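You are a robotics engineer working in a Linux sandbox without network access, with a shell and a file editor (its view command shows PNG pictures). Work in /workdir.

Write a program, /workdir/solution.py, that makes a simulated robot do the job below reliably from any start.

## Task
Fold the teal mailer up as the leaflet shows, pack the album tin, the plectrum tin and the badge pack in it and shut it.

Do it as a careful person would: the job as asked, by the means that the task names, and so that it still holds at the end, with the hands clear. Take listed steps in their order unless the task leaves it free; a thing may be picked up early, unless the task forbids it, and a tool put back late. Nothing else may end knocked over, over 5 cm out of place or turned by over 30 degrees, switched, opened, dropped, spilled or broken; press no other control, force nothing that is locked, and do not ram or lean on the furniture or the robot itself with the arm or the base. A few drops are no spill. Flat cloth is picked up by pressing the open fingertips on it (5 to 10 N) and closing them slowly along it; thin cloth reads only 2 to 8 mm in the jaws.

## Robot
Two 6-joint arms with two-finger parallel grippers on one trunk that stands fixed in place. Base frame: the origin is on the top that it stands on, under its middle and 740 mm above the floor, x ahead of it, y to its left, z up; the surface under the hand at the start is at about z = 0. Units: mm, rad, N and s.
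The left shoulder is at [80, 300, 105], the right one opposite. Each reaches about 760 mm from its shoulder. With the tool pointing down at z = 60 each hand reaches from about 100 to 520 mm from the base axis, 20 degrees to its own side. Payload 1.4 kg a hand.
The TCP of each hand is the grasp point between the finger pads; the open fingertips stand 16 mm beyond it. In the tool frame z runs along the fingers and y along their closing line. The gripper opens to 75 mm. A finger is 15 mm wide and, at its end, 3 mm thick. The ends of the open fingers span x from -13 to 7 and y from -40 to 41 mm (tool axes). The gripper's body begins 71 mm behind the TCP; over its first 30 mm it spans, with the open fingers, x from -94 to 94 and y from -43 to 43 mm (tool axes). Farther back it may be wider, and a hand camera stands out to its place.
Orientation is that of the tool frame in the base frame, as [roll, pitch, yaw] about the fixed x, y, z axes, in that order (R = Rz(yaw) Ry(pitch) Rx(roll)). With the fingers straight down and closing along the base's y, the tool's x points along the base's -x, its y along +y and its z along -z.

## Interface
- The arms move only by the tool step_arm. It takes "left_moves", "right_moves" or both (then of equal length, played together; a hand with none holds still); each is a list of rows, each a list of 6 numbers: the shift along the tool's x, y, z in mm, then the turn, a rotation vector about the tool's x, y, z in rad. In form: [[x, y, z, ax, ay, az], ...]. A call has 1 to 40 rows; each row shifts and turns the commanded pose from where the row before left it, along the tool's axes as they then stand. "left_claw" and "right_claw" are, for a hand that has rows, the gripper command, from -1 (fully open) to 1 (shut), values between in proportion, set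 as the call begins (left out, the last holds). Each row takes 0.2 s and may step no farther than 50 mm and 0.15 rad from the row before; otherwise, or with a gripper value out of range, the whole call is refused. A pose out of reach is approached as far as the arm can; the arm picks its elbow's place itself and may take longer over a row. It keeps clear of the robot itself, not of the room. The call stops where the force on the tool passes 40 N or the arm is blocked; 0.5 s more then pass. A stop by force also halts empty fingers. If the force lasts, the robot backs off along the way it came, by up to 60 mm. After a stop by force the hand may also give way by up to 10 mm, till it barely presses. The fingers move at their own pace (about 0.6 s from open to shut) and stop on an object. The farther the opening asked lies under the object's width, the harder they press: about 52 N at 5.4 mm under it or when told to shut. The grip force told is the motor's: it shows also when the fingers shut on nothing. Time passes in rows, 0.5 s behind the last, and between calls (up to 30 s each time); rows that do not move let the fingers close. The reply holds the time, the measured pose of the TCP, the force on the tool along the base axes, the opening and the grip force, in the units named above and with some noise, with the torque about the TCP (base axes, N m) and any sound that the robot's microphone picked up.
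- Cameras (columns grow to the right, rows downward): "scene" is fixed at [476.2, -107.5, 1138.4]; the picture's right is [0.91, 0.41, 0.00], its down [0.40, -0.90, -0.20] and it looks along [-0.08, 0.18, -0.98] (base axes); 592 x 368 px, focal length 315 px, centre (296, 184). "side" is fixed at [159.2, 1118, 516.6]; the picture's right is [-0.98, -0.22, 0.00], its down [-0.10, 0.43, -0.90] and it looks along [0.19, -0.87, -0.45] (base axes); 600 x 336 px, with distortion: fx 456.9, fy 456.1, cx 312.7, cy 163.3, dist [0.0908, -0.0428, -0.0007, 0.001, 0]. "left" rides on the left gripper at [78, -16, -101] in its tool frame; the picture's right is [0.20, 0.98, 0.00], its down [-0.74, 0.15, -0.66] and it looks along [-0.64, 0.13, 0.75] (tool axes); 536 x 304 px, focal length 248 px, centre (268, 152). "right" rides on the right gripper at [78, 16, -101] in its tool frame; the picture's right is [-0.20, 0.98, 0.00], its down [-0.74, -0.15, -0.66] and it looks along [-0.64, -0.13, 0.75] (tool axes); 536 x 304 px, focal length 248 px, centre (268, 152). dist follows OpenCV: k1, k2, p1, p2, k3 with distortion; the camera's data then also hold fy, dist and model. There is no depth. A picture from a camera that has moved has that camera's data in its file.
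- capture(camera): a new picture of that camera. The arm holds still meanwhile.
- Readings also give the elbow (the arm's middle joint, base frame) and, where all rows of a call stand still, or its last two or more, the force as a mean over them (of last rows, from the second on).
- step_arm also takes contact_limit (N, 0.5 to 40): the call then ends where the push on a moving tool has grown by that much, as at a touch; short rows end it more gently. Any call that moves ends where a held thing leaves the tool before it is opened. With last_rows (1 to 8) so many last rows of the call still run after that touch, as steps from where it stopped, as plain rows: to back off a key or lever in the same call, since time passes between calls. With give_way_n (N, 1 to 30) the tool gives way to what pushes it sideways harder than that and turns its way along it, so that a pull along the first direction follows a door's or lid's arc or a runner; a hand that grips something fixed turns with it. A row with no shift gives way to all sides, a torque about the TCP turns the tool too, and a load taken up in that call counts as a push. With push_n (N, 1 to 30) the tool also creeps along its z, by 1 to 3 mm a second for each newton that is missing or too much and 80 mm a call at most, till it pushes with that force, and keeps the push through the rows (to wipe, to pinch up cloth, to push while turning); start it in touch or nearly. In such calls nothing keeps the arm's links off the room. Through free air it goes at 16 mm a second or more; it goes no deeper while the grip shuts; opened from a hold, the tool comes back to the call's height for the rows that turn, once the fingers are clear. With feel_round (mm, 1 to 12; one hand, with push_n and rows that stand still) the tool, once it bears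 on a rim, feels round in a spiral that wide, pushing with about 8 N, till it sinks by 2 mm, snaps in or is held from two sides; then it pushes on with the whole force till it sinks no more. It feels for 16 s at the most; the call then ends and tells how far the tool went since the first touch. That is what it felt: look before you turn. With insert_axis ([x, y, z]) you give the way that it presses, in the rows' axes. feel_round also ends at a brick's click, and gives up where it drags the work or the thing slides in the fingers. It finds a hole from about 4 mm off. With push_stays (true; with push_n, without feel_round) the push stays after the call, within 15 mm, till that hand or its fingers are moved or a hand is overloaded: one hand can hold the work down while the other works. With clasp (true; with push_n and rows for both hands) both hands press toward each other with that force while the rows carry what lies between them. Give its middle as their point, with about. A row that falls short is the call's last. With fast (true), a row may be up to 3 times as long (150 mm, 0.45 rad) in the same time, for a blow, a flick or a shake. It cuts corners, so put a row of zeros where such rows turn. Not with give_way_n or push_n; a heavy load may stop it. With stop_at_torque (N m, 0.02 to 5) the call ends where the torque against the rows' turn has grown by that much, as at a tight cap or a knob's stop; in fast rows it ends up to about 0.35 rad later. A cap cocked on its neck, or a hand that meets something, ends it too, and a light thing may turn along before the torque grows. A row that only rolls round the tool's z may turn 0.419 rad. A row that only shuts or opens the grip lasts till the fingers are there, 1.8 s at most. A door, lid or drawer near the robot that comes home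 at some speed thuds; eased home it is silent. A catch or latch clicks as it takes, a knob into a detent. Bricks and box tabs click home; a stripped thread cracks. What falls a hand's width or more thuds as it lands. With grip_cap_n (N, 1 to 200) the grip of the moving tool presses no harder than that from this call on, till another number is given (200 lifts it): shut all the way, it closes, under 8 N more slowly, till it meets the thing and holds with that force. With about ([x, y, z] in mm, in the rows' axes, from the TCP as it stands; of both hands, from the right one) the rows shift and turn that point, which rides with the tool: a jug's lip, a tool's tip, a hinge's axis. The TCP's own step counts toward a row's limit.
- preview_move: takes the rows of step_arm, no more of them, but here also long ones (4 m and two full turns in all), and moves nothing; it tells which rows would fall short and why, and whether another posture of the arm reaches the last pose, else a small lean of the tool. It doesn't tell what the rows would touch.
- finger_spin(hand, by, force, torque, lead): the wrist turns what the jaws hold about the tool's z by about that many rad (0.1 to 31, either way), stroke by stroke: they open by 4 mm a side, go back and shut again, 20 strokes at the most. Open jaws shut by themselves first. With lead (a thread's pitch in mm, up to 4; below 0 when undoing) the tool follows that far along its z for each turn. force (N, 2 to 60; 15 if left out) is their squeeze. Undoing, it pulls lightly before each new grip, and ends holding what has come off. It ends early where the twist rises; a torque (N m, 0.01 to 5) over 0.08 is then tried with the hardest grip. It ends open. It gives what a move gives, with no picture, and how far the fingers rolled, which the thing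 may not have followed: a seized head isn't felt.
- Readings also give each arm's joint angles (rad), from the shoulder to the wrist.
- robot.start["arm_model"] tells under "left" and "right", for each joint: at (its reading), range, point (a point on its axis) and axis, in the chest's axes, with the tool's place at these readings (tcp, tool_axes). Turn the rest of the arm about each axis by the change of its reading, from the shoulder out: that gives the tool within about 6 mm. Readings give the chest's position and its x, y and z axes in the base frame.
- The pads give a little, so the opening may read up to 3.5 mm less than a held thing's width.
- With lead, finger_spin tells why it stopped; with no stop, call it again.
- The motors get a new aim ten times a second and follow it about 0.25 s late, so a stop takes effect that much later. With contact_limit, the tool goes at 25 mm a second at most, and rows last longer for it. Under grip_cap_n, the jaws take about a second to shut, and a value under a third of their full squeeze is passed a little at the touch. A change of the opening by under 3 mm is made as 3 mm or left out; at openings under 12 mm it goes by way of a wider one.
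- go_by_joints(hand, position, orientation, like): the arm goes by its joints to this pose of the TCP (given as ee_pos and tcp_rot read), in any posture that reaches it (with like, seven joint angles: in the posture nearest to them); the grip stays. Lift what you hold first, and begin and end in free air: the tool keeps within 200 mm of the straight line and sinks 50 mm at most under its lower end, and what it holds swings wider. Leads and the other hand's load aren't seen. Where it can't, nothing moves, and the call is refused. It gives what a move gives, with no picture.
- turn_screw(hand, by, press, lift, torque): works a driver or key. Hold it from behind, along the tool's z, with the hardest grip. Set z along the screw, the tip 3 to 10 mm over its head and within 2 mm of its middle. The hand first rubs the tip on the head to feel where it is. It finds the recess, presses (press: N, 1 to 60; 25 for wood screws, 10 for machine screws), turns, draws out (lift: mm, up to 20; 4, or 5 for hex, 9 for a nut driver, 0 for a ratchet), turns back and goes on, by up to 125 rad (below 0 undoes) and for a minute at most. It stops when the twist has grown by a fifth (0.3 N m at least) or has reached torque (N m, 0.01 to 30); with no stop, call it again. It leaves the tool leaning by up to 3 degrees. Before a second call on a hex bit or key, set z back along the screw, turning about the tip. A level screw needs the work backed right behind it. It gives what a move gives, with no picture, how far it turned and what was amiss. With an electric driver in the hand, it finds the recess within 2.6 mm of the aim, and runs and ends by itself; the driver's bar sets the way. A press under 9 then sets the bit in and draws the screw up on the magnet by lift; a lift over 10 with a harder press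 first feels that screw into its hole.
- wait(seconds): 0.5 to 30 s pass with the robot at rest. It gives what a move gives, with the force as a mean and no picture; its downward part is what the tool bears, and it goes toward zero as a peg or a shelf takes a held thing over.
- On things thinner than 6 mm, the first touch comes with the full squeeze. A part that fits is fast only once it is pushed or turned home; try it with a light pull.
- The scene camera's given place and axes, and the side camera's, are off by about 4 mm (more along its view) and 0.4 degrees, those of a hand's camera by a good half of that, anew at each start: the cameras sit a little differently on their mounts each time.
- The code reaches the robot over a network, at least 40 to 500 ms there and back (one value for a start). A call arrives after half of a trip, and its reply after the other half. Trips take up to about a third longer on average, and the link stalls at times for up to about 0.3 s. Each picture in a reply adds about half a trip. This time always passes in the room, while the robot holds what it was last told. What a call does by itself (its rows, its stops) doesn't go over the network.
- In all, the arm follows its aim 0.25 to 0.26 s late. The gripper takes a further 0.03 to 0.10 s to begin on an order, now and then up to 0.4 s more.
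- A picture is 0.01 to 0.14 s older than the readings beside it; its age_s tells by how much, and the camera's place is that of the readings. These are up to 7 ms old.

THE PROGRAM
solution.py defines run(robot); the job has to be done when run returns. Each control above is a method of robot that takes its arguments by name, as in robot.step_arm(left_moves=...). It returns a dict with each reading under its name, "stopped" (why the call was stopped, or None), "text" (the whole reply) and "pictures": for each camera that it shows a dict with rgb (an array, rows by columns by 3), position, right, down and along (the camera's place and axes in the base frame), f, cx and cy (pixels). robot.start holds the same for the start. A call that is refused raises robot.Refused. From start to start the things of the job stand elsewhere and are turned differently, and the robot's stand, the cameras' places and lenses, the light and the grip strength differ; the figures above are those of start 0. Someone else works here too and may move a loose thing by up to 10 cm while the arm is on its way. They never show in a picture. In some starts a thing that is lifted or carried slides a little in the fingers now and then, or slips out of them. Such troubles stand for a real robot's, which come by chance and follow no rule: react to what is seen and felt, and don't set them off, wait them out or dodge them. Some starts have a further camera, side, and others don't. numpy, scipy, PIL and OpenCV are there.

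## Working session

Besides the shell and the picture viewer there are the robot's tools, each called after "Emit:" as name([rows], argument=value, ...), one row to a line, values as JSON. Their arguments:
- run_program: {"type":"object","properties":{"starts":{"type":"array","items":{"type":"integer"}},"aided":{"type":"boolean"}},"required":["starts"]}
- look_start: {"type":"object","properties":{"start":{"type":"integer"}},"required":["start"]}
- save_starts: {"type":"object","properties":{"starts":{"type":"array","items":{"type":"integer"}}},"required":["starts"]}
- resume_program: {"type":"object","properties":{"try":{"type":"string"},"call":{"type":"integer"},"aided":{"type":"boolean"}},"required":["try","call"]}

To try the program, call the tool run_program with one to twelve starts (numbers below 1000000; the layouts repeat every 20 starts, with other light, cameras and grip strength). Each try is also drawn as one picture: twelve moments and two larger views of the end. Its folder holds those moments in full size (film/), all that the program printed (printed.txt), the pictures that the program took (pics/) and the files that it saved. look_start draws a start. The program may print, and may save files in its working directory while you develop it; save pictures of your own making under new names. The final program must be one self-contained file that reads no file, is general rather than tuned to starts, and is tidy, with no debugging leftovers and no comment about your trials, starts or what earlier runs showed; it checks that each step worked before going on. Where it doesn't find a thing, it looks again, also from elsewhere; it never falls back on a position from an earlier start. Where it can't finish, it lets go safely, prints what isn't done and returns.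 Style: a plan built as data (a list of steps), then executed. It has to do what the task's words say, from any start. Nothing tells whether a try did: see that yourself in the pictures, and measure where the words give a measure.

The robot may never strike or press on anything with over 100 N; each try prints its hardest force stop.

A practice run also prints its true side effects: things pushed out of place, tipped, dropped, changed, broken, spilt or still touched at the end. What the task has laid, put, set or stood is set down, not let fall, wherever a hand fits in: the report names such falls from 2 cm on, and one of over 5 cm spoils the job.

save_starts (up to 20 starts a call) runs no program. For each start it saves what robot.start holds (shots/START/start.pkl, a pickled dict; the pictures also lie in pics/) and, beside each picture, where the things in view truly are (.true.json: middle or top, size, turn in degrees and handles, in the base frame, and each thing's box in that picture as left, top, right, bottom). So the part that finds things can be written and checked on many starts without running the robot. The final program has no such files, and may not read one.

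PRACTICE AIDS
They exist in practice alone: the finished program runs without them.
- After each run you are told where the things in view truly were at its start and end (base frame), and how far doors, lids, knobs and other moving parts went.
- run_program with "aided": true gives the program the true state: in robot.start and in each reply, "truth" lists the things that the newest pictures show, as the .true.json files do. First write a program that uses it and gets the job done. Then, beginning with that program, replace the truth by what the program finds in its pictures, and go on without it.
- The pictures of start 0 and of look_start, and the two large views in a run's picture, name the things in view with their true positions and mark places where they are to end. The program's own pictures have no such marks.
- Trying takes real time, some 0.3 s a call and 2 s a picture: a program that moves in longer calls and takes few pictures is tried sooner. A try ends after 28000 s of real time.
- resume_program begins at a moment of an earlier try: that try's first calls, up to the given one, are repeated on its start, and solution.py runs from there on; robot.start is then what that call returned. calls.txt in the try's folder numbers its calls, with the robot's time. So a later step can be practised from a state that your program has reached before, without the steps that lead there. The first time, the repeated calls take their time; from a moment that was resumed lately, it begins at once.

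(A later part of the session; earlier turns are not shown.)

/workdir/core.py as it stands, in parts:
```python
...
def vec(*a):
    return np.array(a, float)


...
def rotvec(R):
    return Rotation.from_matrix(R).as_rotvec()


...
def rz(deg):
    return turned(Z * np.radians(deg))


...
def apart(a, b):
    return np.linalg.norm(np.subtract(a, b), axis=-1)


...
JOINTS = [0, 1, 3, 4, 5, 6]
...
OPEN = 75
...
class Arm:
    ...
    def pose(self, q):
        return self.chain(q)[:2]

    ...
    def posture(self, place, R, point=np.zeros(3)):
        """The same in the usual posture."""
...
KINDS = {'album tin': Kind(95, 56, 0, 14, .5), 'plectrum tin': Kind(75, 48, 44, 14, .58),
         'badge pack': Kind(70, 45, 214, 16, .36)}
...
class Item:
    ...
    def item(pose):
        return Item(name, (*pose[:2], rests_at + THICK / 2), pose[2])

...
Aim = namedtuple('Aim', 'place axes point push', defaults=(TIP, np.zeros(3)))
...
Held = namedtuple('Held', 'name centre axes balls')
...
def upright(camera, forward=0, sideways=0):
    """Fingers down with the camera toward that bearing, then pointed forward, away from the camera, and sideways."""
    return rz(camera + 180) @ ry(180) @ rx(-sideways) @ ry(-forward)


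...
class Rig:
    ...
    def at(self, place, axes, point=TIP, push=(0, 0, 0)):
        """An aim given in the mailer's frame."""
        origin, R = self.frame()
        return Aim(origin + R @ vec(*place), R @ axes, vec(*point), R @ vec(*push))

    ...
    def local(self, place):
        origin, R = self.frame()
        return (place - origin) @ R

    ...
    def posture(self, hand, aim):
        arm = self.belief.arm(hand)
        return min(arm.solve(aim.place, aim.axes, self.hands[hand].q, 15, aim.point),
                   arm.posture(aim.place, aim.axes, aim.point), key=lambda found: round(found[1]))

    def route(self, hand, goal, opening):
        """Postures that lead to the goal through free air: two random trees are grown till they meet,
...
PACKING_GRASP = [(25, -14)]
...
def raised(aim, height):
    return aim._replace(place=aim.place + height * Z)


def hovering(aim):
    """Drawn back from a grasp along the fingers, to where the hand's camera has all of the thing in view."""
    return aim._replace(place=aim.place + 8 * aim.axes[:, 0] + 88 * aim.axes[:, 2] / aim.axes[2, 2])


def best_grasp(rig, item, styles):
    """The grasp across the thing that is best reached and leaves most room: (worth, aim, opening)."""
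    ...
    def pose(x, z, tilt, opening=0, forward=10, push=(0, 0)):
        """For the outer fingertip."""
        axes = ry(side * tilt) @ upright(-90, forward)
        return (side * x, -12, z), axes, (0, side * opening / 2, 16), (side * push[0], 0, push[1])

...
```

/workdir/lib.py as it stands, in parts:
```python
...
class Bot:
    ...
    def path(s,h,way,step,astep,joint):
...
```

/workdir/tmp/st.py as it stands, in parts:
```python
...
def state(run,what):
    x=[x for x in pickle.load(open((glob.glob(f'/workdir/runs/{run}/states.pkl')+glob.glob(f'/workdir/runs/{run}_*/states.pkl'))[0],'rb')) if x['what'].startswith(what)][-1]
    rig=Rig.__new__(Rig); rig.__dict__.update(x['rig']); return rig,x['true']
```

View /workdir/tmp/v.png

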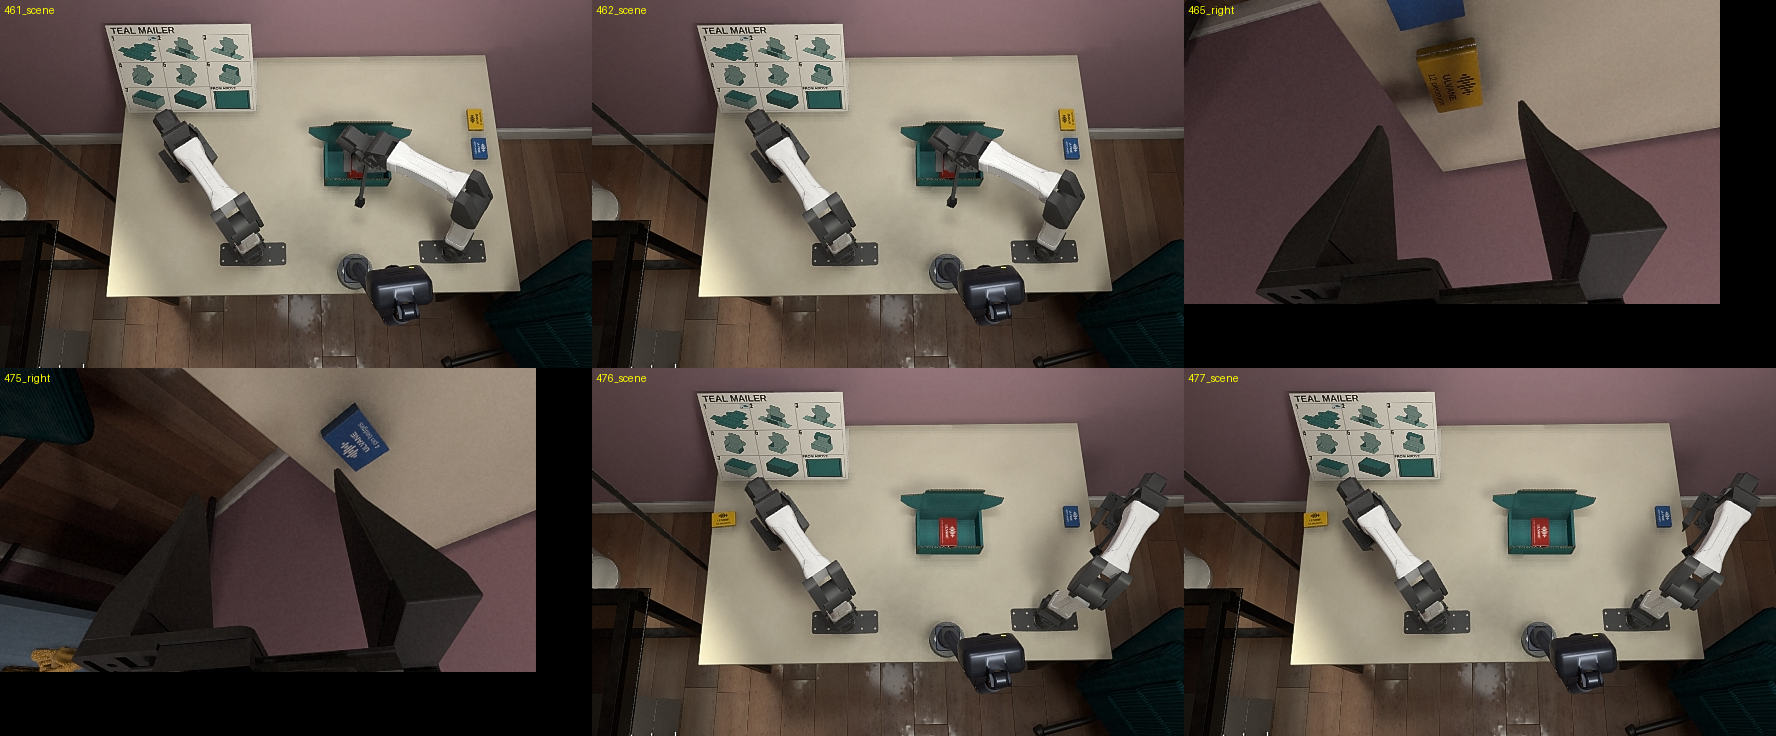

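```bash
cd /workdir; grep -H 'slipped\|left the tool\|does not get' runs/0[4-7]*/printed.txt runs/0[4-7]*/log.txt 2>/dev/null | grep -v 'bend_tuck\|latch' | cut -c1-260 | head -40; cat dev.py | head -120
```

```text
runs/041_start0/printed.txt:NOTE 339.1 ['stopped in row 2 (right hand): the held thing left the tool; the commanded pose is now the measured one']
runs/041_start0/printed.txt:RuntimeError: stopped stopped in row 2 (right hand): the held thing left the tool; the commanded pose is now the measured one
runs/057_start27/printed.txt:!26 stopped in row 4 (right hand): the held thing left the tool; the commanded pose is now the measured one.
runs/057_start27/printed.txt:!38 stopped in row 10 (right hand): the held thing left the tool; the commanded pose is now the measured one.
runs/060_start29/printed.txt:!397 stopped in row 28 (right hand): the held thing left the tool; the commanded pose is now the measured one.
runs/065_start65/printed.txt:Trying to lay the things aside: stopped in row 5 (right hand): the held thing left the tool; the commanded pose is now the measured one.
runs/070_start84/printed.txt:Trying to pack the plectrum tin: stopped in row 38 (right hand): the held thing left the tool; the commanded pose is now the measured one.
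runs/070_start90/printed.txt:Trying to lay the things aside: stopped in row 19 (right hand): the held thing left the tool; the commanded pose is now the measured one.
runs/057_start20/log.txt:476 tuck_in  r[25,-10,125] e[0,-3,8] F[1,0,2] w47.6 T=107 stopped in row 2 (right hand): the held thing left the tool; the commanded pose is now the measured one
runs/057_start22/log.txt:496 tuck_in  r[23,-22,88] e[-2,-4,-1] F[0,-0,-0] L=69 T=106 @337,-2,0,-86 stopped in row 9 (right hand): the held thing left the tool; the commanded pose is now the measured one
runs/057_start27/log.txt:26 lay_aside>pick  r[-163,306,55] e[4,0,1] F[-1,1,-1]  stopped in row 4 (right hand): the held thing left the tool; the commanded pose is now the measured one
runs/057_start27/log.txt:26 !! Trying to lay the things aside: stopped in row 4 (right hand): the held thing left the tool; the commanded pose is now the measured one.
runs/057_start27/log.txt:38 lay_aside>travel  r[-407,464,55] e[20,-32,4] F[0,-1,0]  stopped in row 10 (right hand): the held thing left the tool; the commanded pose is now the measured one
runs/057_start27/log.txt:38 !! Trying to lay the things aside: stopped in row 10 (right hand): the held thing left the tool; the commanded pose is now the measured one.
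runs/057_start34/log.txt:488 tuck_in  r[27,-21,89] e[2,-2,-0] F[1,0,2] L=68 T=105 @353,-5,0,-83 stopped in row 9 (right hand): the held thing left the tool; the commanded pose is now the measured one
runs/060_start29/log.txt:397 approach>travel  r[-120,-31,244] e[-120,-2,128] F[1,-0,0]  heard: thud stopped in row 28 (right hand): the held thing left the tool; the commanded pose is now the measured one
runs/060_start29/log.txt:397 !! Trying to pack the badge pack: stopped in row 28 (right hand): the held thing left the tool; the commanded pose is now the measured one.
runs/063_start38/log.txt:463 fold_right_wing  l[-56,30,119] e[2,3,2] F[-0,-0,0] r[73,9,116] e[-0,15,22] F[-1,-1,-1] L=24 rWg=6 @294,-27,0,-106 stopped in row 6 (left hand): the held thing left the tool; the commanded pose is now the measured one
runs/063_start39/log.txt:480 inspect>vantage  r[145,58,128] e[68,157,-124] F[-1,-1,0]  stopped in row 1 (left hand): the held thing left the tool; the commanded pose is now the measured one
runs/063_start39/log.txt:498 tilt_lid  l[-77,20,89] e[-7,5,-6] F[-1,-1,0] r[24,-17,93] e[-1,-2,5] F[1,-1,1] L=75 T=68 lWg=170 rW=94 @348,-21,0,-100 stopped in row 6 (left hand): the held thing left the tool; the commanded pose is now the measured one
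runs/063_start39/log.txt:522 tilt_lid  l[-72,-8,88] e[-7,5,-15] F[0,1,-0] r[21,-23,94] e[-4,-2,7] F[1,-1,2] L=76 T=62 @384,-13,0,-84 stopped in row 6 (left hand): the held thing left the tool; the commanded pose is now the measured one
runs/063_start39/log.txt:542 tilt_lid  l[-67,-25,87] e[-4,-1,-16] F[-1,-0,-0] r[24,-23,90] e[-1,-2,3] F[0,-0,1] L=79 T=57 @407,7,0,-63 stopped in row 6 (left hand): the held thing left the tool; the commanded pose is now the measured one
runs/063_start39/log.txt:563 tilt_lid  l[-69,-36,103] e[-5,-1,-4] F[0,1,1] r[30,-17,96] e[5,2,9] F[0,-1,1] L=77 T=55 lWg=148 @420,38,6,-43 stopped in row 4 (left hand): the held thing left the tool; the commanded pose is now the measured one
runs/063_start40/log.txt:35 put_in_row>travel  r[514,157,41] e[2,-1,-1] F[-2,-3,0]  stopped in row 7 (right hand): the held thing left the tool; the commanded pose is now the measured one
runs/063_start40/log.txt:35 !! Trying to lay the things aside: stopped in row 7 (right hand): the held thing left the tool; the commanded pose is now the measured one.
runs/063_start40/log.txt:449 tilt_lid  l[-72,25,90] e[-8,9,-6] F[-0,0,1] r[26,-23,95] e[1,-3,8] F[3,-1,2] L=74 T=64 lWg=172 rW=93 @336,-28,0,-99 stopped in row 6 (left hand): the held thing left the tool; the commanded pose is now the measured one
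runs/063_start40/log.txt:476 tilt_lid  l[-70,-3,89] e[-7,5,-11] F[-1,-1,-1] r[22,-23,96] e[-3,-2,8] F[1,-1,1] L=77 T=58 lWg=168 @370,-20,0,-82 stopped in row 6 (left hand): the held thing left the tool; the commanded pose is now the measured one
runs/063_start40/log.txt:499 tilt_lid  l[-65,-22,88] e[-5,1,-18] F[-1,-0,0] r[26,-18,96] e[1,2,8] F[1,-1,1] L=78 T=56 @396,3,0,-61 stopped in row 6 (left hand): the held thing left the tool; the commanded pose is now the measured one
runs/063_start40/log.txt:527 tuck_in  r[61,-32,137] e[1,-0,-1] F[-1,-0,0] L=72 T=36 rWg=-15 @405,27,0,-45 stopped in row 3 (left hand): the held thing left the tool; the commanded pose is now the measured one
runs/063_start41/log.txt:434 inspect>vantage  r[92,146,291] e[-31,204,141] F[-0,2,1]  @306,-18,0,-104 stopped in row 9 (left hand): the held thing left the tool; the commanded pose is now the measured one
runs/063_start41/log.txt:452 tilt_lid  l[-67,22,93] e[-6,6,-3] F[-0,0,1] r[23,-20,95] e[-2,-2,8] F[1,-0,2] L=72 lWg=171 rW=92 @343,-20,0,-96 stopped in row 6 (left hand): the held thing left the tool; the commanded pose is now the measured one
runs/063_start41/log.txt:475 tilt_lid  l[-64,-3,92] e[-4,5,-6] F[-1,0,0] r[24,-22,92] e[-1,-3,5] F[1,-0,-0] L=76 T=59 rW=94 @380,-11,0,-79 stopped in row 6 (left hand): the held thing left the tool; the commanded pose is now the measured one
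runs/063_start41/log.txt:501 tilt_lid  l[-64,-20,92] e[-6,6,-13] F[-1,-0,1] r[25,-22,94] e[0,-1,7] F[1,-1,2] L=77 T=57 @405,12,0,-61 stopped in row 6 (left hand): the held thing left the tool; the commanded pose is now the measured one
runs/063_start41/log.txt:524 tuck_in  r[61,-32,136] e[1,-0,-2] F[-0,0,0] L=75 T=37 lWg=158 rWg=-17 @417,31,0,-44 stopped in row 3 (left hand): the held thing left the tool; the commanded pose is now the measured one
runs/063_start43/log.txt:420 tilt_lid  l[-79,27,89] e[-15,13,-7] F[-1,0,1] r[23,-21,93] e[-2,-1,5] F[2,-1,2] L=76 T=56 lWg=171 rWg=-18 rW=94 @354,-20,0,-102 stopped in row 6 (left hand): the held thing left the tool; the commanded pose is now the measured one
runs/063_start43/log.txt:443 tilt_lid  l[-71,-10,88] e[-3,0,-12] F[-0,-1,0] r[24,-22,95] e[-1,-2,8] F[2,-1,2] L=78 T=51 rWg=-18 @385,-18,0,-82 stopped in row 6 (left hand): the held thing left the tool; the commanded pose is now the measured one
runs/063_start43/log.txt:463 tilt_lid  l[-70,-30,87] e[-6,-1,-19] F[-1,-1,1] r[26,-18,93] e[1,3,6] F[1,-1,2] L=80 T=45 rWg=-20 @415,7,0,-60 stopped in row 6 (left hand): the held thing left the tool; the commanded pose is now the measured one
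runs/063_start43/log.txt:506 tilt_lid  l[-66,-31,134] e[2,-15,-15] F[1,1,0] L=57 T=19 lWg=104 @433,21,0,-51 stopped in row 3 (left hand): the held thing left the tool; the commanded pose is now the measured one
runs/063_start46/log.txt:461 tilt_lid  l[-72,22,88] e[-9,8,-7] F[-0,1,0] r[26,-22,92] e[1,-2,5] F[2,-1,2] L=75 rWg=-21 rW=91 @354,-18,0,-99 stopped in row 6 (left hand): the held thing left the tool; the commanded pose is now the measured one
runs/063_start46/log.txt:487 tilt_lid  l[-69,-11,86] e[-6,2,-15] F[-1,-0,-0] r[25,-22,94] e[-0,-0,7] F[2,-1,1] L=78 T=50 rWg=-23 @389,-12,0,-82 stopped in row 6 (left hand): the held thing left the tool; the commanded pose is now the measured one
"""dev harness: logs truth beside belief, saves state at step starts, resumes."""
import os
os.environ['OMP_NUM_THREADS']=os.environ['OPENBLAS_NUM_THREADS']='1'
import sys,glob,time,traceback,inspect as _insp
import core
from dbg import *
cv2.setNumThreads(1)
try:
    import threadpoolctl; threadpoolctl.threadpool_limits(1)
except Exception: pass
class Spy:
    def __init__(s,robot): s.r=robot; s.start=robot.start; s.n=0; s.true=None; s.T={}; s.t=robot.start['t']; s.f=open('log.txt','a',buffering=1); s.rig=None; s.Refused=robot.Refused; s.lastang={}; s.take(robot.start)
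    def take(s,r):
        s.t=r.get('t',s.t)
        if 'truth' in r:
            s.true=true_mailer(r['truth'],s.true); s.T.update({t['name']:t for t in r['truth']})
    def log(s,*a): print(s.n,*a,file=s.f)
    def angs(s,changed=True):
        if s.true is None: return ''
        A={k:round(v) for k,v in s.true.angles.items()}; o=' '.join(f'{SHORT[k]}={v}' for k,v in A.items() if (abs(v-s.lastang.get(k,0))>=2 if changed else abs(v)>1))
        pose=(*s.true.place.round(),round(s.true.yaw))
        if not changed or np.abs(np.subtract(pose,s.lastang.get('pose',(0,0,0,0)))).max()>=2: o+=' @%d,%d,%d,%d'%pose; s.lastang['pose']=pose
        s.lastang.update({k:v for k,v in A.items() if abs(v-s.lastang.get(k,0))>=2}); return o
    def where(s):
        return '>'.join(f.function for f in _insp.stack(0)[::-1] if f.filename.endswith('core.py') and f.function not in ('perform','play','move','go','both','move_both','journey','push','<lambda>','glance','picture'))
    def step_arm(s,**k):
        r=s.r.step_arm(**k); s.n+=1; s.take(r); rig=s.rig; o=''
        for h in HANDS:
            if h+'_moves' in k:
                H=rig.hands[h]; A=rig.belief.arm(h); p,R=A.pose(H.read_joints(r)); p1,R1=A.pose(H.q); M=rig.frame()[1]
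                f=lambda v:','.join('%.0f'%x for x in v)
                o+=f" {h[0]}[{f(rig.local(p+R@TIP))}] e[{f((p+R@TIP-p1-R1@TIP)@M)}] F[{f(np.array(r[h+'_wrist_force'])@M)}]"+(f" w{r[h+'_gripper_width']:.1f}/{r[h+'_gripper_force']:.0f}" if h+'_claw' in k or 'grip_cap_n' in k else '')
        g=cmd_gap(rig)
        if g<15: o+=' GAP%.0f'%g
        o+=near(rig,{h:len(k[h+'_moves']) for h in HANDS if h+'_moves' in k})
        ex=[l for l in r['text'].split('\n') if not l.startswith(('t:','left_','right_','chest','left joints','right joints'))]
        s.log(s.where().split('>',1)[-1][-34:],o,s.angs(),*ex); return r
    def capture(s,**k):
        r=s.r.capture(**k); s.n+=1; s.take(r); return r
    def __getattr__(s,n):
        def f(**k): r=getattr(s.r,n)(**k); s.n+=1; s.take(r); s.log('   CALL',n,k.get('hand')); return r
        return f
_absorb=Belief.absorb; SPY=None
def absorb(self,views,watch):
    pre=(self.mean.copy(),self.cov.copy()); t0=time.process_time(); ok=_absorb(self,views,watch); s=SPY; m=self.mailer(); o=''
    if s.true is not None:
        o='d[%.0f,%.0f,%.1f]'%(*(m.place-s.true.place)[:2],wrap(m.yaw-s.true.yaw))
        o+=''.join(f" {SHORT[k]}:{m.angles[k]:.0f}/{s.true.angles[k]:.0f}"+('(%d,%d/%d%s)'%(*(self.tally@SWUNG[:,CREASES.index(k)]).ravel()[[0,2,3]],'' if self.sure_of(k) else '?') if k in (watch or {}) else '') for k in CREASES if k in (watch or {}) or abs(m.angles[k]-s.true.angles[k])>5)
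    s.log('  LOOK' if ok else '  MISFIT',views[0].name,o,*['~'+SHORT[k] for k in self.misfits()])
    os.makedirs('looks',exist_ok=True)
    with open(f'looks/{s.n}.pkl','wb') as f: pickle.dump(dict(views=[{k:v for k,v in x.__dict__.items() if k not in ('excess','teal','covered')} for x in views],watch=watch,pre=pre,post=self.mean.copy(),true=s.true,arms=self.arms,ok=ok),f)
    return ok
Belief.absorb=absorb
def go(robot,src=None,until=None,plan=None,tries=1):
    global SPY
    core.TRIES=tries
    spy=SPY=Spy(robot); first=0; plan=plan or core.PLAN; saves=[]
    if robot.start['t']>0:
        cands=[x for r in ([src] if isinstance(src,str) else src) for f in glob.glob(f'/workdir/runs/{r}*/states.pkl') for x in pickle.load(open(f,'rb'))]
        x=min(cands,key=lambda x:abs(x['t']-robot.start['t'])+np.abs(np.subtract(x['rig']['readings']['left_joint angles'],robot.start['left_joint angles'])).sum()*10)
        rig=Rig.__new__(Rig); rig.__dict__.update(x['rig']); rig.robot=spy; spy.n=x['n']; spy.true=x['true']; spy.T=x['T']; first=[x['what'].startswith(p[0]) and (p[0]==x['what'] or 'tuck' in p[0]) for p in plan].index(True); [H.__dict__.setdefault('clicks',0) for H in rig.hands.values()]
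    else: rig=Rig(spy)
    spy.rig=rig; summary=[]
    core.print=lambda *a:(spy.log('!!',*a,*([] if isinstance(sys.exception(),(Trouble,type(None))) else [traceback.format_exc()])),summary.append('!%d %s'%(spy.n,' '.join(map(str,a)).split(': ',1)[-1])))
    try:
        for step in plan[first:]:
            spy.n+=0
            saves.append(copy.deepcopy(dict(what=step[0],n=spy.n,t=spy.t,true=spy.true,T=spy.T,rig={k:(v if k!='readings' else {a:b for a,b in v.items() if a!='pictures'}) for k,v in rig.__dict__.items() if k!='robot'})))
            pickle.dump(saves,open('states.pkl','wb'))
            spy.log('##',step[0],'t=%.0f'%spy.t,spy.angs(False),*(['far',rig.far] if 'aside' in step[0] else []),time.strftime('%H:%M'))
            if step[0]==until: break
            if not perform(rig,*step): summary.append('FAILED '+step[0]); break
    except Exception:
        spy.log(traceback.format_exc()); summary.append(traceback.format_exc()[-420:])
    spy.log('## END t=%.0f cpu=%.0f'%(spy.t,time.process_time()),spy.angs(False))
    print('\n'.join(x[:110] if x[0]=='!' else x for x in summary[-4:])); print(spy.n,spy.angs(False))
def explain(rig,hand,q,opening=None):
    arm,own=rig.belief.arm(hand),rig.hands[hand].balls(opening); c,r=arm.balls(q,own); o,orr=rig.balls(OTHER[hand]); n=len(own)
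    D={k:(Solids([s]).distance(c)-r).min() for k,s in [*zip(PANELS,rig.belief.mailer().slabs),*((k,i.slab()) for k,i in rig.items.items()),*zip(('pole','wall','behind','chair','leaflet','leaflet2'),rig.fixtures)]}
    D.update(table=(c[:,2]-r).min(),other=(cdist(c,o)-r[:,None]-orr).min()-5,upper=(cdist(c[:n],c[n:n+4])-r[:n,None]-r[n:n+4]).min(),column=(apart(c[:n],arm.base+45*Z)-r[:n]-60).min())
    return {k:round(v) for k,v in sorted(D.items(),key=lambda x:x[1])[:2]}
def cmd_gap(rig):
    B=[]
    for h in HANDS:
        H=rig.hands[h]; B.append(H.arm.balls(H.arm.solve(*H.command,H.q)[0],hand_balls(h,H.opening)))
    return (cdist(B[0][0],B[1][0])-B[0][1][:,None]-B[1][1]).min()
def part(i,n): return ('fin' if i<n-19 else 'palm' if i<n-7 else 'wrist' if i<n-3 else 'cam') if i<n else 'upper' if i<n+5 else 'fore' if i<n+10 else 'J%d'%(i-n-6)
def near(rig,moved):
    best={}; n=len(hand_balls('left',0))
    for j in range(1,max(moved.values())+1):
        B={h:rig.belief.arm(h).balls(rig.hands[h].trail[-j] if h in moved and len(rig.hands[h].trail)>=j else rig.hands[h].q,hand_balls(h,rig.hands[h].opening)) for h in HANDS}
        def note(k,D,f):
            i=np.unravel_index(D.argmin(),D.shape)
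            if D[i]<best.get(k,(10,))[0]: best[k]=(D[i],f(*i))
        note('o',cdist(B['left'][0],B['right'][0])-B['left'][1][:,None]-B['right'][1],lambda a,b:'l%s-r%s'%(part(a,n),part(b,n)))
        for h in moved:
            c,r=B[h]; note(h+'s',cdist(c[:n],c[n:n+4])-r[:n,None]-r[n:n+4],lambda a,b:h[0]+part(a,n)+'-own')
            for name,f in zip(('pole','wall','behind','chair','leaf','leaf'),rig.fixtures): note(h+name,Solids([f]).distance(c)-r,lambda a:h[0]+part(a,n)+'-'+name)
            note(h+'tab',c[n-19:,2]-r[n-19:],lambda a:h[0]+part(a+n-19,n)+'-table')
    return ''.join(' NEAR:%s%.0f'%(w,d) for d,w in best.values())
_journey=Rig.journey
def journey(rig,hand,goal,opening=None):
    e=explain(rig,hand,goal,opening)
    if min(e.values())<8: SPY.log('   TIGHT',hand,e,rig.belief.arm(hand).pose(goal)[0].round())
    return _journey(rig,hand,goal,opening)
Rig.journey=journey

_stroke=core.stroke
def stroke(rig,clasp,turn,axes):
    SPY.log('   STROKE',[c[:2].tolist() for c,o in clasp],round(turn),[core.course(rig,c,turn)[[0,-1],:2].round().tolist() for c,o in clasp])
    return _stroke(rig,clasp,turn,axes)
core.stroke=stroke
```

```bash
cd /workdir; for s in 224 230; do n=$(grep -n '## pack the album' runs/069_start$s/log.txt | cut -d: -f2 | cut -d' ' -f1); ./L 069_start$s $n $((n+42)) | cut -c1-200; echo; done; grep -A8 -B3 '^397 approach' runs/060_start29/log.txt | cut -c1-220; cat tmp/st.py
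```

```text
396 let_go  r[46,-61,104] e[1,-2,-2] F[1,0,-4]  stops so far: 1, the hardest at 40 N
396 ## pack the album tin t=746 F=89 B=88 T=23 lFE=90 lBE=90 lO=90 lW=80 lI=99 rFE=90 rBE=90 rO=90 rW=81 rI=99 @316,-29,0,-92 15:55
398   LOOK right d[0,1,0.8]
401 take_aim>travel  r[390,-75,89] e[2,1,0] F[1,2,2] w74.7/0  stops so far: 1, the hardest at 40 N
403 pick  r[391,-31,2] e[0,0,-2] F[0,1,3] w74.7/0  stops so far: 1, the hardest at 40 N
404 pick>grip  r[390,-31,2] e[0,0,-2] F[1,0,4] w55.2/60  stops so far: 1, the hardest at 40 N
405 pick  r[390,-31,44] e[0,0,-2] F[-1,1,-3]  stops so far: 1, the hardest at 40 N
405    TIGHT right {'other': -50, 'tuck': 17} [278. -28. 128.]
407 approach>travel  r[1,-34,112] e[1,-3,-2] F[3,-2,-2]  stops so far: 1, the hardest at 40 N
409   LOOK right d[0,1,0.6]
410 set_down  r[4,3,5] e[4,-1,1] F[-1,-2,2]  @318,-29,0,-91 stops so far: 1, the hardest at 40 N
411 set_down>grip  r[4,3,3] e[4,-1,-2] F[3,-2,1] w68.2/0  stops so far: 1, the hardest at 40 N
412 pack  r[1,-34,111] e[1,1,-3] F[-2,5,-1] T=21 @320,-29,0,-92 stops so far: 1, the hardest at 40 N
412 ## pack the plectrum tin t=781 F=89 B=89 T=21 lFE=90 lBE=90 lO=90 lW=80 lI=99 rFE=90 rBE=90 rO=90 rW=81 rI=99 @320,-29,0,-92 15:56
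414   LOOK right d[-3,2,0.5]
416 locate>travel  r[376,-77,130] e[1,0,0] F[0,2,2] w75.0/0  stops so far: 1, the hardest at 40 N
419 take_aim>travel  r[371,121,87] e[1,-3,-1] F[0,-3,0] w75.0/0  stops so far: 1, the hardest at 40 N
421 pick  r[387,171,3] e[1,-1,-1] F[-1,1,1] w67.9/0  stops so far: 1, the hardest at 40 N
422 pick>grip  r[387,171,2] e[0,-2,-2] F[0,0,4] w47.1/59  stops so far: 1, the hardest at 40 N
423 pick  r[387,170,40] e[0,-2,-6] F[-1,-1,-4]  stops so far: 1, the hardest at 40 N
424 approach>travel  r[2,-34,114] e[2,-1,0] F[4,-2,-2]  stops so far: 1, the hardest at 40 N
426   LOOK right d[-2,2,0.3]
427 set_down  r[1,1,21] e[1,-1,0] F[-1,0,2]  stops so far: 1, the hardest at 40 N
428 set_down>grip  r[1,1,21] e[1,-1,-1] F[0,-1,2] w60.1/0  stops so far: 1, the hardest at 40 N
429 pack  r[1,-37,113] e[1,0,-2] F[3,0,-4]  stops so far: 1, the hardest at 40 N
429 ## pack the badge pack t=812 F=89 B=89 T=21 lFE=90 lBE=90 lO=90 lW=80 lI=99 rFE=90 rBE=90 rO=90 rW=81 rI=99 @320,-29,0,-92 15:57
431   LOOK right d[-2,2,0.3]
434 take_aim>travel  r[391,22,86] e[1,-1,-3] F[0,3,3] w75.0/0  stops so far: 1, the hardest at 40 N
436 pick  r[387,67,3] e[-1,-1,-1] F[0,-2,2] w65.1/0  stops so far: 1, the hardest at 40 N
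437 pick>grip  r[387,67,2] e[-1,-1,-2] F[0,-1,3] w42.5/59  stops so far: 1, the hardest at 40 N
438 pick  r[388,67,42] e[-1,-1,-4] F[1,1,-2]  stops so far: 1, the hardest at 40 N

320 let_go  r[48,-60,103] e[0,-2,-2] F[-1,0,-3] 
320 ## pack the album tin t=696 F=89 B=88 T=23 lFE=90 lBE=90 lO=90 lW=81 lI=98 rFE=90 rBE=90 rO=90 rW=82 rI=98 @318,-24,0,-91 15:54
322   LOOK right d[0,0,-0.6]
325 take_aim>travel  r[403,2,86] e[0,-1,-3] F[2,0,1] w74.8/0 
326 take_aim>travel  r[394,14,84] e[-2,-2,-4] F[-1,-1,1] w74.8/0 
328 pick  r[393,66,3] e[-1,-1,-1] F[-1,-3,6] w74.5/0 
329 pick>grip  r[394,67,3] e[0,-1,-1] F[0,-1,3] w55.2/51 
330 pick  r[393,66,43] e[-1,-2,-3] F[0,-1,-2] 
330    TIGHT right {'other': -51, 'tuck': 16} [280. -23. 129.]
333 approach>travel  r[2,-36,109] e[2,-4,-6] F[1,0,0] 
335   LOOK right d[-1,0,-0.3]
336 set_down  r[1,2,4] e[1,-1,-2] F[3,-2,1] 
337 set_down>grip  r[1,3,4] e[1,-1,-2] F[2,-2,0] w68.0/0 
338 pack  r[0,-37,111] e[0,-1,-4] F[2,1,-2] L=-2 T=22
338 ## pack the plectrum tin t=739 F=89 B=89 L=-2 T=22 lFE=90 lBE=90 lO=90 lW=81 lI=98 rFE=90 rBE=90 rO=90 rW=82 rI=98 @319,-24,0,-91 15:55
340   LOOK right d[-2,1,-0.2]
343 take_aim>travel  r[401,122,88] e[2,-1,0] F[1,3,2] w75.0/0 
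345 pick  r[396,174,3] e[-1,-1,-1] F[1,3,4] w68.0/0 
346 pick>grip  r[396,176,3] e[-1,1,-1] F[0,-1,2] w47.0/51 
347 pick  r[396,172,41] e[0,-3,-5] F[-1,0,-2] 
348 approach>travel  r[1,-32,110] e[1,-2,-5] F[-4,1,1] 
350   LOOK right d[-2,1,-0.2]
351 set_down  r[2,5,21] e[2,0,-2] F[1,-3,1] 
352 set_down>grip  r[1,6,21] e[1,1,-1] F[0,0,1] w60.2/0 
353 pack  r[0,-36,111] e[0,-2,-4] F[3,0,-4] 
353 ## pack the badge pack t=774 F=89 B=89 T=21 lFE=90 lBE=90 lO=90 lW=81 lI=98 rFE=90 rBE=90 rO=90 rW=82 rI=98 @319,-24,0,-91 15:56
355   LOOK right d[-2,1,-0.2]
358 take_aim>travel  r[549,-63,177] e[1,-2,1] F[1,2,-1] w75.0/0 
359 take_aim>travel  r[397,-96,89] e[-1,-1,1] F[2,1,1] w75.0/0 
361 pick  r[397,-42,3] e[-1,-1,-1] F[1,-1,4] w65.0/0 
362 pick>grip  r[398,-42,3] e[0,-1,-1] F[1,0,3] w43.1/50 

394 pick  r[394,-34,4] e[1,-2,0] F[-1,-0,2] w65.0 
395 pick>grip  r[394,-35,3] e[1,-2,-1] F[-0,1,3] w43.0 
396 pick  r[394,-33,44] e[1,-1,-2] F[-0,0,-4] 
397 approach>travel  r[-120,-31,244] e[-120,-2,128] F[1,-0,0]  heard: thud stopped in row 28 (right hand): the held thing left the tool; the commanded pose is now the measured one
397 !! Trying to pack the badge pack: stopped in row 28 (right hand): the held thing left the tool; the commanded pose is now the measured one.
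399   LOOK right d[-1,-2,0.8]
401 pick>take_aim>draw_near>travel  r[-289,-20,53] e[1,0,3] F[4,-2,1] w0.0 
402 pick>take_aim>draw_near  r[-189,-62,57] e[-0,-1,-3] F[2,-0,-4] lI=99 @314,-67,0,-85
404 pick>take_aim>locate>travel  r[-204,-57,85] e[-0,-1,-3] F[3,-2,-2] 
405 pick>take_aim>locate>travel  r[373,-80,131] e[1,-1,1] F[2,3,2] w74.9 
408 pick>take_aim>locate>travel  r[367,86,128] e[-1,-5,-2] F[-2,-5,-2] w74.9 
411 pick>take_aim>locate>travel  r[228,87,128] e[-0,-1,-2] F[0,5,2] w74.9 L=0
import sys,glob; sys.path.insert(0,'/workdir')
from dbg import *
def state(run,what):
    x=[x for x in pickle.load(open((glob.glob(f'/workdir/runs/{run}/states.pkl')+glob.glob(f'/workdir/runs/{run}_*/states.pkl'))[0],'rb')) if x['what'].startswith(what)][-1]
    rig=Rig.__new__(Rig); rig.__dict__.update(x['rig']); return rig,x['true']
```

```bash
cd /workdir; cat > tmp/carry.py <<'E'
import os
os.environ['OMP_NUM_THREADS']=os.environ['OPENBLAS_NUM_THREADS']='1'
import sys,time; sys.path.insert(0,'/workdir/tmp')
from st import *
import core
from multiprocessing import Pool
def stats(rig,path):
    arm=rig.belief.arm('right'); P=[arm.pose(q) for a,b in zip(path,path[1:]) for q in np.linspace(a,b,12)]
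    L=np.array([rig.local(p) for p,R in P]); tilt=max(np.degrees(np.arccos(-R[2,2])) for p,R in P)
    rows=0
    for a,b in zip(path,path[1:]):
        poses=[arm.pose(q) for q in np.linspace(a,b,7)]
        rows+=int(6*max(max(apart(p,p1)/34,np.linalg.norm(rotvec(R.T@R1))/.13) for (p,R),(p1,R1) in zip(poses,poses[1:])))+2
    return rows,round(L[:,2].max()),round(L[:,0].min()),round(tilt),len(path)
def job(a):
    s,name=a; out=[]
    for seed in range(4):
        rig,true=state(f'069_start{s}','pack the '+name); rig.dice=np.random.default_rng(seed)
        hand=rig.hands['right']; item=rig.items[name]
        if name=='album tin':
            L=rig.hands['left']; L.q=rig.posture('left',Aim(vec(265,443,150),upright(215,10)))[0]; j=list(rig.readings['left_joint angles'])
            for i,k in enumerate(JOINTS): j[k]=L.q[i]
            rig.readings['left_joint angles']=j
        _,aim,op=best_grasp(rig,item,PACKING_GRASP)
        goal=rig.posture('right',hovering(aim))[0]
        t=time.time()
        try: a=stats(rig,rig.route('right',goal,OPEN))
        except Trouble as e: a=str(e)
        hand.q=goal; hand.q=rig.posture('right',aim)[0]; rig.items.pop(name); p,R=rig.belief.arm('right').pose(hand.q)
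        centre,axes=(item.centre-p)@R*(1,0,1),R.T@rz(np.degrees(np.arctan2(aim.axes[1,0],aim.axes[0,0])))
        balls=[(*(centre+axes@(x*(item.kind.length-16),y*(item.kind.width-16),0)),10) for x in np.linspace(-.5,.5,5) for y in (-.5,0,.5)]
        hand.item,hand.opening=Held(name,centre,axes,np.array(balls)),item.kind.width
        hand.q=rig.posture('right',raised(aim,42))[0]
        goal=rig.posture('right',rig.at((0,-22,120),rz(-90)@axes.T,centre))[0]
        try: b=stats(rig,rig.route('right',goal,None))
        except Trouble as e: b=str(e)
        out.append((a,b,round(time.time()-t,1)))
    return s,name,out
if __name__=='__main__':
    with Pool(8) as p:
        for s,name,out in p.map(job,[(s,n) for s in (238,220,227,221,224,225,229,230,232,235,236,239) for n in KINDS]):
            print(s,name[:5],'empty rows',[o[0][0] for o in out],'carry',[o[1] for o in out],max(o[2] for o in out))
E
nproc; timeout 550 python tmp/carry.py
```

```text
2
238 album empty rows [23, 28, 34, 37] carry [(44, 325, -44, 74, 4), (42, 317, -40, 76, 4), (34, 357, -35, 56, 5), (32, 367, -30, 61, 4)] 7.2
238 plect empty rows [34, 36, 54, 59] carry [(31, 192, 0, 51, 4), (23, 185, 0, 25, 4), (47, 491, -127, 109, 5), (30, 315, 0, 50, 4)] 7.4
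238 badge empty rows [21, 18, 37, 17] carry [(34, 267, -27, 48, 4), (26, 132, 0, 25, 4), (49, 423, -157, 91, 5), (21, 194, 0, 25, 3)] 3.6
220 album empty rows [27, 25, 21, 19] carry [(28, 220, 0, 25, 4), (37, 375, -99, 73, 4), (24, 171, 0, 25, 4), (50, 349, -190, 63, 5)] 3.8
220 plect empty rows [29, 24, 53, 30] carry [(25, 228, 0, 33, 4), (48, 347, -37, 92, 5), (24, 188, 0, 38, 3), (25, 304, -9, 41, 4)] 3.9
220 badge empty rows [50, 40, 34, 33] carry [(34, 352, -84, 67, 5), (36, 402, -71, 64, 5), (33, 331, -58, 62, 4), (40, 418, -6, 78, 4)] 6.4
227 album empty rows [23, 41, 33, 20] carry [(55, 723, -50, 133, 4), (37, 349, 0, 50, 4), (49, 576, -57, 91, 5), (47, 524, -1, 98, 4)] 5.4
227 plect empty rows [35, 17, 44, 25] carry [(42, 316, -125, 76, 4), (42, 320, -10, 55, 5), (54, 317, -99, 74, 4), (21, 130, 0, 39, 4)] 3.5
227 badge empty rows [37, 35, 34, 41] carry [(26, 331, 0, 60, 4), (44, 382, -89, 72, 5), (29, 135, 0, 54, 5), (33, 172, 0, 31, 4)] 5.6
221 album empty rows [45, 24, 25, 18] carry [(40, 400, -149, 68, 4), (37, 456, -70, 73, 4), (39, 395, -65, 85, 4), (36, 394, 0, 66, 4)] 4.0
221 plect empty rows [26, 30, 36, 35] carry [(39, 229, -12, 29, 5), (34, 362, 0, 52, 4), (45, 402, -198, 77, 5), (54, 407, -273, 89, 5)] 7.9
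221 badge empty rows [19, 39, 19, 28] carry [(31, 388, -11, 68, 4), (39, 315, -19, 59, 5), (55, 441, -116, 103, 5), (26, 149, 0, 25, 4)] 4.1
224 album empty rows [22, 25, 22, 24] carry [(41, 399, -30, 51, 4), (30, 151, 0, 25, 4), (21, 130, 0, 36, 4), (23, 184, 0, 30, 5)] 7.1
224 plect empty rows [38, 46, 31, 46] carry [(47, 478, -5, 119, 4), (40, 391, -80, 62, 5), (42, 359, -89, 71, 5), (41, 362, -116, 79, 5)] 4.9
224 badge empty rows [44, 25, 22, 38] carry [(40, 317, -3, 74, 4), (30, 185, 0, 35, 4), (38, 330, -78, 67, 5), (47, 501, -104, 100, 5)] 8.0
225 album empty rows [43, 23, 20, 21] carry [(23, 170, 0, 29, 4), (42, 342, -5, 67, 5), (41, 368, -57, 62, 5), (41, 471, -48, 82, 5)] 4.9
225 plect empty rows [41, 32, 28, 38] carry [(46, 476, -205, 103, 5), (41, 412, 0, 73, 4), (45, 389, -124, 71, 5), (38, 475, 0, 79, 4)] 9.4
225 badge empty rows [23, 40, 23, 29] carry [(33, 267, 0, 32, 4), (40, 351, -160, 75, 5), (19, 156, 0, 25, 3), (57, 357, -215, 68, 6)] 3.5
229 album empty rows [29, 25, 50, 40] carry [(48, 390, -71, 52, 4), (50, 544, -12, 95, 5), (37, 350, -99, 59, 4), (36, 382, -1, 54, 4)] 5.2
229 plect empty rows [38, 44, 44, 66] carry [(29, 138, 0, 38, 4), (37, 352, -46, 68, 5), (39, 370, -128, 72, 4), (38, 458, -87, 79, 4)] 8.0
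229 badge empty rows [38, 35, 46, 47] carry [(36, 431, -95, 66, 4), (41, 373, -160, 63, 5), (23, 228, 0, 45, 4), (25, 142, 0, 25, 4)] 5.5
230 album empty rows [18, 19, 25, 19] carry [(45, 327, -198, 61, 5), (50, 542, -171, 111, 5), (27, 220, 0, 25, 5), (48, 529, -161, 103, 4)] 5.7
230 plect empty rows [42, 31, 28, 37] carry [(54, 616, 0, 105, 4), (39, 339, -116, 70, 6), (40, 366, -20, 53, 5), (44, 397, -32, 68, 4)] 5.5
230 badge empty rows [23, 19, 43, 19] carry [(44, 422, -7, 65, 4), (49, 329, -11, 60, 5), (37, 341, -78, 59, 4), (33, 141, 0, 39, 4)] 2.9
232 album empty rows [14, 14, 14, 14] carry [(28, 306, 0, 40, 4), (25, 228, 0, 38, 4), (44, 229, -25, 29, 4), (17, 181, 0, 25, 3)] 1.7
232 plect empty rows [24, 38, 26, 50] carry [(33, 226, 0, 37, 4), (36, 232, 0, 26, 4), (45, 435, -199, 79, 4), (58, 647, 0, 115, 5)] 9.9
232 badge empty rows [23, 22, 39, 32] carry [(35, 291, -32, 50, 5), (41, 338, -61, 54, 5), (25, 240, 0, 41, 4), (54, 375, -4, 81, 5)] 6.2
235 album empty rows [47, 24, 25, 19] carry [(42, 381, -92, 77, 4), (39, 329, -23, 51, 5), (38, 378, -107, 74, 4), (40, 199, -10, 31, 4)] 2.8
235 plect empty rows [42, 37, 46, 37] carry [(25, 159, 0, 25, 4), (35, 335, 0, 51, 5), (49, 395, -33, 72, 5), (54, 430, -155, 78, 5)] 7.5
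235 badge empty rows [36, 25, 56, 31] carry [(22, 130, 0, 33, 4), (45, 226, 0, 38, 4), (41, 444, -121, 72, 4), (54, 319, -153, 68, 5)] 3.8
236 album empty rows [22, 32, 28, 24] carry [(36, 390, 0, 62, 4), (33, 333, -30, 63, 5), (50, 356, 0, 63, 5), (41, 461, -71, 83, 4)] 4.4
236 plect empty rows [27, 30, 38, 30] carry [(28, 147, 0, 34, 4), (53, 561, -116, 99, 5), (24, 171, 0, 25, 3), (23, 162, 0, 25, 4)] 4.0
236 badge empty rows [27, 41, 19, 18] carry [(23, 218, -1, 25, 3), (34, 206, 0, 40, 5), (24, 163, 0, 25, 3), (50, 320, -144, 77, 4)] 2.4
239 album empty rows [22, 25, 27, 30] carry [(33, 207, 0, 25, 5), (28, 200, 0, 32, 5), (48, 334, -84, 69, 4), (55, 433, -49, 61, 6)] 1.0
239 plect empty rows [30, 20, 47, 41] carry [(26, 199, 0, 43, 4), (27, 383, -14, 51, 3), (34, 195, 0, 43, 4), (42, 419, -67, 91, 4)] 2.0
239 badge empty rows [30, 23, 27, 26] carry [(40, 214, 0, 41, 4), (39, 386, -117, 79, 5), (36, 338, -64, 63, 4), (22, 210, 0, 34, 4)] 0.9
```

```bash
cd /workdir; cat tmp/fake.py; cat src/b_arm.py | sed -n 1,140p
```

```text
"""kinematic dry run with a rendered mailer: catches code errors, reach and room problems"""
import sys,os; sys.path.insert(0,'/workdir'); os.makedirs('/tmp/dry',exist_ok=True); os.chdir('/tmp/dry')
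if os.path.exists('log.txt'): os.remove('log.txt')
import dev, core
from dbg import *
from tools import load,truth
class Fake:
    def go_by_joints(s,**k): return dict(s.S)
    class Refused(Exception): pass
    def __init__(s,n):
        s.start=load(n); s.S=dict(s.start); s.arm={h:Arm(s.S['arm_model'][h],vec(0,0,105)) for h in HANDS}; s.q={h:np.array(s.S[h+'_joint angles'])[JOINTS] for h in HANDS}
        s.pose={h:(np.array(s.S[h+'_ee_pos']),Rotation.from_euler('xyz',s.S[h+'_tcp_rot']).as_matrix()) for h in HANDS}; s.T={t['name']:t for t in truth(n)}; s.t=0; s.worst=0
    def capture(s,camera): return {'pictures':{camera:s.start['pictures'][camera]}}
    def step_arm(s,**k):
        rig=dev.SPY.rig
        for h in HANDS:
            for r in k.get(h+'_moves',[]):
                assert np.linalg.norm(r[:3])<=50 and np.linalg.norm(r[3:])<=.15
                p,R=s.pose[h]; s.pose[h]=(p+R@r[:3],R@turned(r[3:])); s.q[h],e=s.arm[h].solve(*s.pose[h],s.q[h])
            if h+'_moves' in k:
                H=rig.hands[h]; m=min(s.arm[h].margin(q) for q in H.trail[-len(k[h+'_moves']):])
                if m<.06: dev.SPY.log('   MARGIN',h,round(m,2),np.minimum(H.q-H.arm.range[:,0],H.arm.range[:,1]-H.q).round(2))
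                s.S[h+'_joint angles']=list(np.insert(H.q,2,0)); s.S[h+'_ee_pos']=s.pose[h][0]; s.n=len(k[h+'_moves'])
            if h+'_claw' in k:
                w=37.5*(1-k[h+'_claw']); near=[i for i in rig.items.values() if apart(i.centre,s.pose[h][0])<40]
                s.S[h+'_gripper_width']=max(w,near[0].kind.width if near else 5.7 if 'wing' in dev.SPY.where() else 2.3)
        s.t+=.2*s.n+.5; s.S.update(t=s.t,text='t: 1\nheard: click, click' if k.get('grip_cap_n')==8 else 't: 1'); return dict(s.S)
def main(n,until=None):
    F=Fake(n); m=true_mailer(truth(n)); st={'n':0}
    def search(B,view,reach,turn):
        if turn==180: B.lay(m.place,m.yaw,3)
    def absorb(B,views,watch): B.tally[:]=50; B.cov=np.diag(np.minimum(np.diag(B.cov),1)); return True
    items={k:Item(k,F.T[k]['centre'],F.T[k]['yaw']) for k in KINDS if k in F.T}
    for k,p in zip(KINDS,((330,-330),(450,-300),(400,-200))): items.setdefault(k,Item(k,(*p,8),30))
    rel=core.set_down
    def release(rig,aims,*a):
        H=rig.hands['right']; items[H.item[0]]=Item(H.item[0],(*aims[-1].place[:2],8),0); return rel(rig,aims,*a)
    def draw_near(rig,item):
        dn(rig,item); items[item.name]=Item(item.name,item.centre-100*unit((item.centre-rig.hands['right'].arm.base)*(1,1,0)),item.yaw)
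    dn=core.draw_near; core.draw_near=draw_near
    Belief.search=search; Belief.absorb=absorb; core.spot=lambda v,name,z=0:copy.copy(items[name]); core.set_down=release
    dev.go(F,until=until); core.set_down=rel; core.draw_near=dn
if __name__=='__main__':
    for n in sys.argv[2:]: main(int(n),sys.argv[1] or None)


# ---------------------------------------------------------------- arm kinematics

JOINTS = [0, 1, 3, 4, 5, 6]
STIFFNESS = vec(80, 80, 80, 10, 10, 10)                   # N m / rad
FRICTION = np.radians([.2, .63, .48, .46, .46, .36])      # by so much a joint stops short of its aim
BACKLASH = np.radians([.16, .02, 0, .04, .06, .05])       # and by so much more than it reads
LEVERS = vec(400, 400, 300, 200, 200, 100)                # about how far a rad of each joint moves the hand
TIP = vec(0, 0, 16)
OPEN = 75


def hand_balls(hand, opening):
    """Balls (x, y, z, radius) in the tool frame that stand for the fingers, the palm and the camera."""
    balls = []
    for height, flare, radius in ((3, 5, 3.5), (11, 10, 4.5), (20, 16, 5.5), (31, 23, 7), (44, 31, 9), (60, 44, 12)):
        for x in np.linspace(9 - radius, -flare, 2 + height // 18):
            balls += [(x, s * (opening / 2 + radius - 2), 16 - height, radius) for s in (-1, 1)]
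    balls += [(x, y, -74, 19) for x in (-78, -53, -28, -4) for y in (-29, 0, 29)]
    balls += [(-42, 0, z, 34) for z in (-110, -145, -180)] + [(-76, 0, -100, 22)]
    return np.array(balls + [(x, 16 * SIDE[hand] * x / 84, -112, r) for x, r in ((10, 14), (40, 12), (84, 23))])


class Arm:
    def __init__(self, model, chest):
        self.zero = np.array(model['at'])[JOINTS]
        self.range = np.array(model['range'])[JOINTS]
        self.points = np.array(model['point'])[JOINTS] + chest
        self.axes = np.array([unit(model['axis'][i]) for i in JOINTS])
        self.tcp = np.array(model['tcp']) + chest
        self.tool = squared_up(np.array(model['tool_axes']).T)
        self.base = self.points[0] * (1, 1, 0)

    def off_by(self, errors):
        """The same arm with its six joints' zeros, its base's place and its base's axes off."""
        arm, turn = copy.copy(self), turned(errors[9:12])
        arm.zero, arm.axes, arm.tool = self.zero - errors[:6], self.axes @ turn.T, turn @ self.tool
        arm.points, arm.tcp = ((p - self.base) @ turn.T + self.base + errors[6:9] for p in (self.points, self.tcp))
        return arm

    def chain(self, q):
        """The tool's place and axes, and each joint's point and axis."""
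        R, t, points, axes = np.eye(3), np.zeros(3), [], []
        for point, axis, change in zip(self.points, self.axes, q - self.zero):
            points.append(R @ point + t)
            axes.append(R @ axis)
            step = turned(axis * change)
            t, R = t + R @ (point - step @ point), R @ step
        return R @ self.tcp + t, R @ self.tool, np.array(points), np.array(axes)

    def pose(self, q):
        return self.chain(q)[:2]

    def jacobian(self, q, point):
        _, _, points, axes = self.chain(q)
        return np.vstack([np.cross(axes, point - points).T, axes.T])

    def solve(self, place, R, q, rounds=40, point=np.zeros(3)):
        """Joint angles that give the tool these axes and bring its point to place, sought from q on, and by how
        many mm the hand misses that. At a joint's end the axes give way rather than the place."""
        low, high = self.range[:, 0] + .05, self.range[:, 1] - .05
        for _ in range(rounds):
            p0, R0, points, axes = self.chain(q)
            shift, turn = place - p0 - R0 @ point, cv2.Rodrigues(R @ R0.T)[0][:, 0]
            miss = np.hypot(np.linalg.norm(shift), 200 * np.linalg.norm(turn))
            if miss < .2:
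                break
            J, error = np.vstack([np.cross(axes, p0 + R0 @ point - points).T, 70 * axes.T]), np.r_[shift, 70 * turn]
            step = J.T @ np.linalg.solve(J @ J.T + 25 * np.eye(6), error)
            if (held := (q <= low) & (step < 0) | (q >= high) & (step > 0)).any():
                J[:, held] = 0
                step = J.T @ np.linalg.solve(J @ J.T + 25 * np.eye(6), error)
            if np.abs(step).max() < 1e-4:
                break
            q = np.clip(q + step * min(1, .5 / np.abs(step).max()), low, high)
        return q, miss

    def posture(self, place, R, point=np.zeros(3)):
        """The same in the usual posture."""
        bearing = np.arctan2(*(place - self.base)[1::-1])
        camera = np.radians(wrap(np.degrees(np.arctan2(R[1, 0], R[0, 0]) - bearing) + 180))
        tries = []
        for roll in (np.clip(camera, -1.5, 1.5), -np.clip(camera, -1.5, 1.5), 0):
            tries.append(self.solve(place, R, np.r_[-bearing, self.zero[1:5], roll], 25, point))
            if tries[-1][1] < .5:
                break
        return min(tries, key=lambda found: found[1])

    def margin(self, q):
        return min((q - self.range[:, 0]).min(), (self.range[:, 1] - q).min())

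    def balls(self, q, hand):
        """The hand's balls in the room, followed by twelve along the links."""
        p, R, joints, _ = self.chain(q)
        spine = np.array([a + (b - a) * f for a, b in (joints[1:3], joints[2:4]) for f in (0, .2, .4, .6, .8)])
        centres = np.vstack([p + hand[:, :3] @ R.T, spine, joints[3:5]])
        return centres, np.concatenate([hand[:, 3], np.full(12, 44.)])
```

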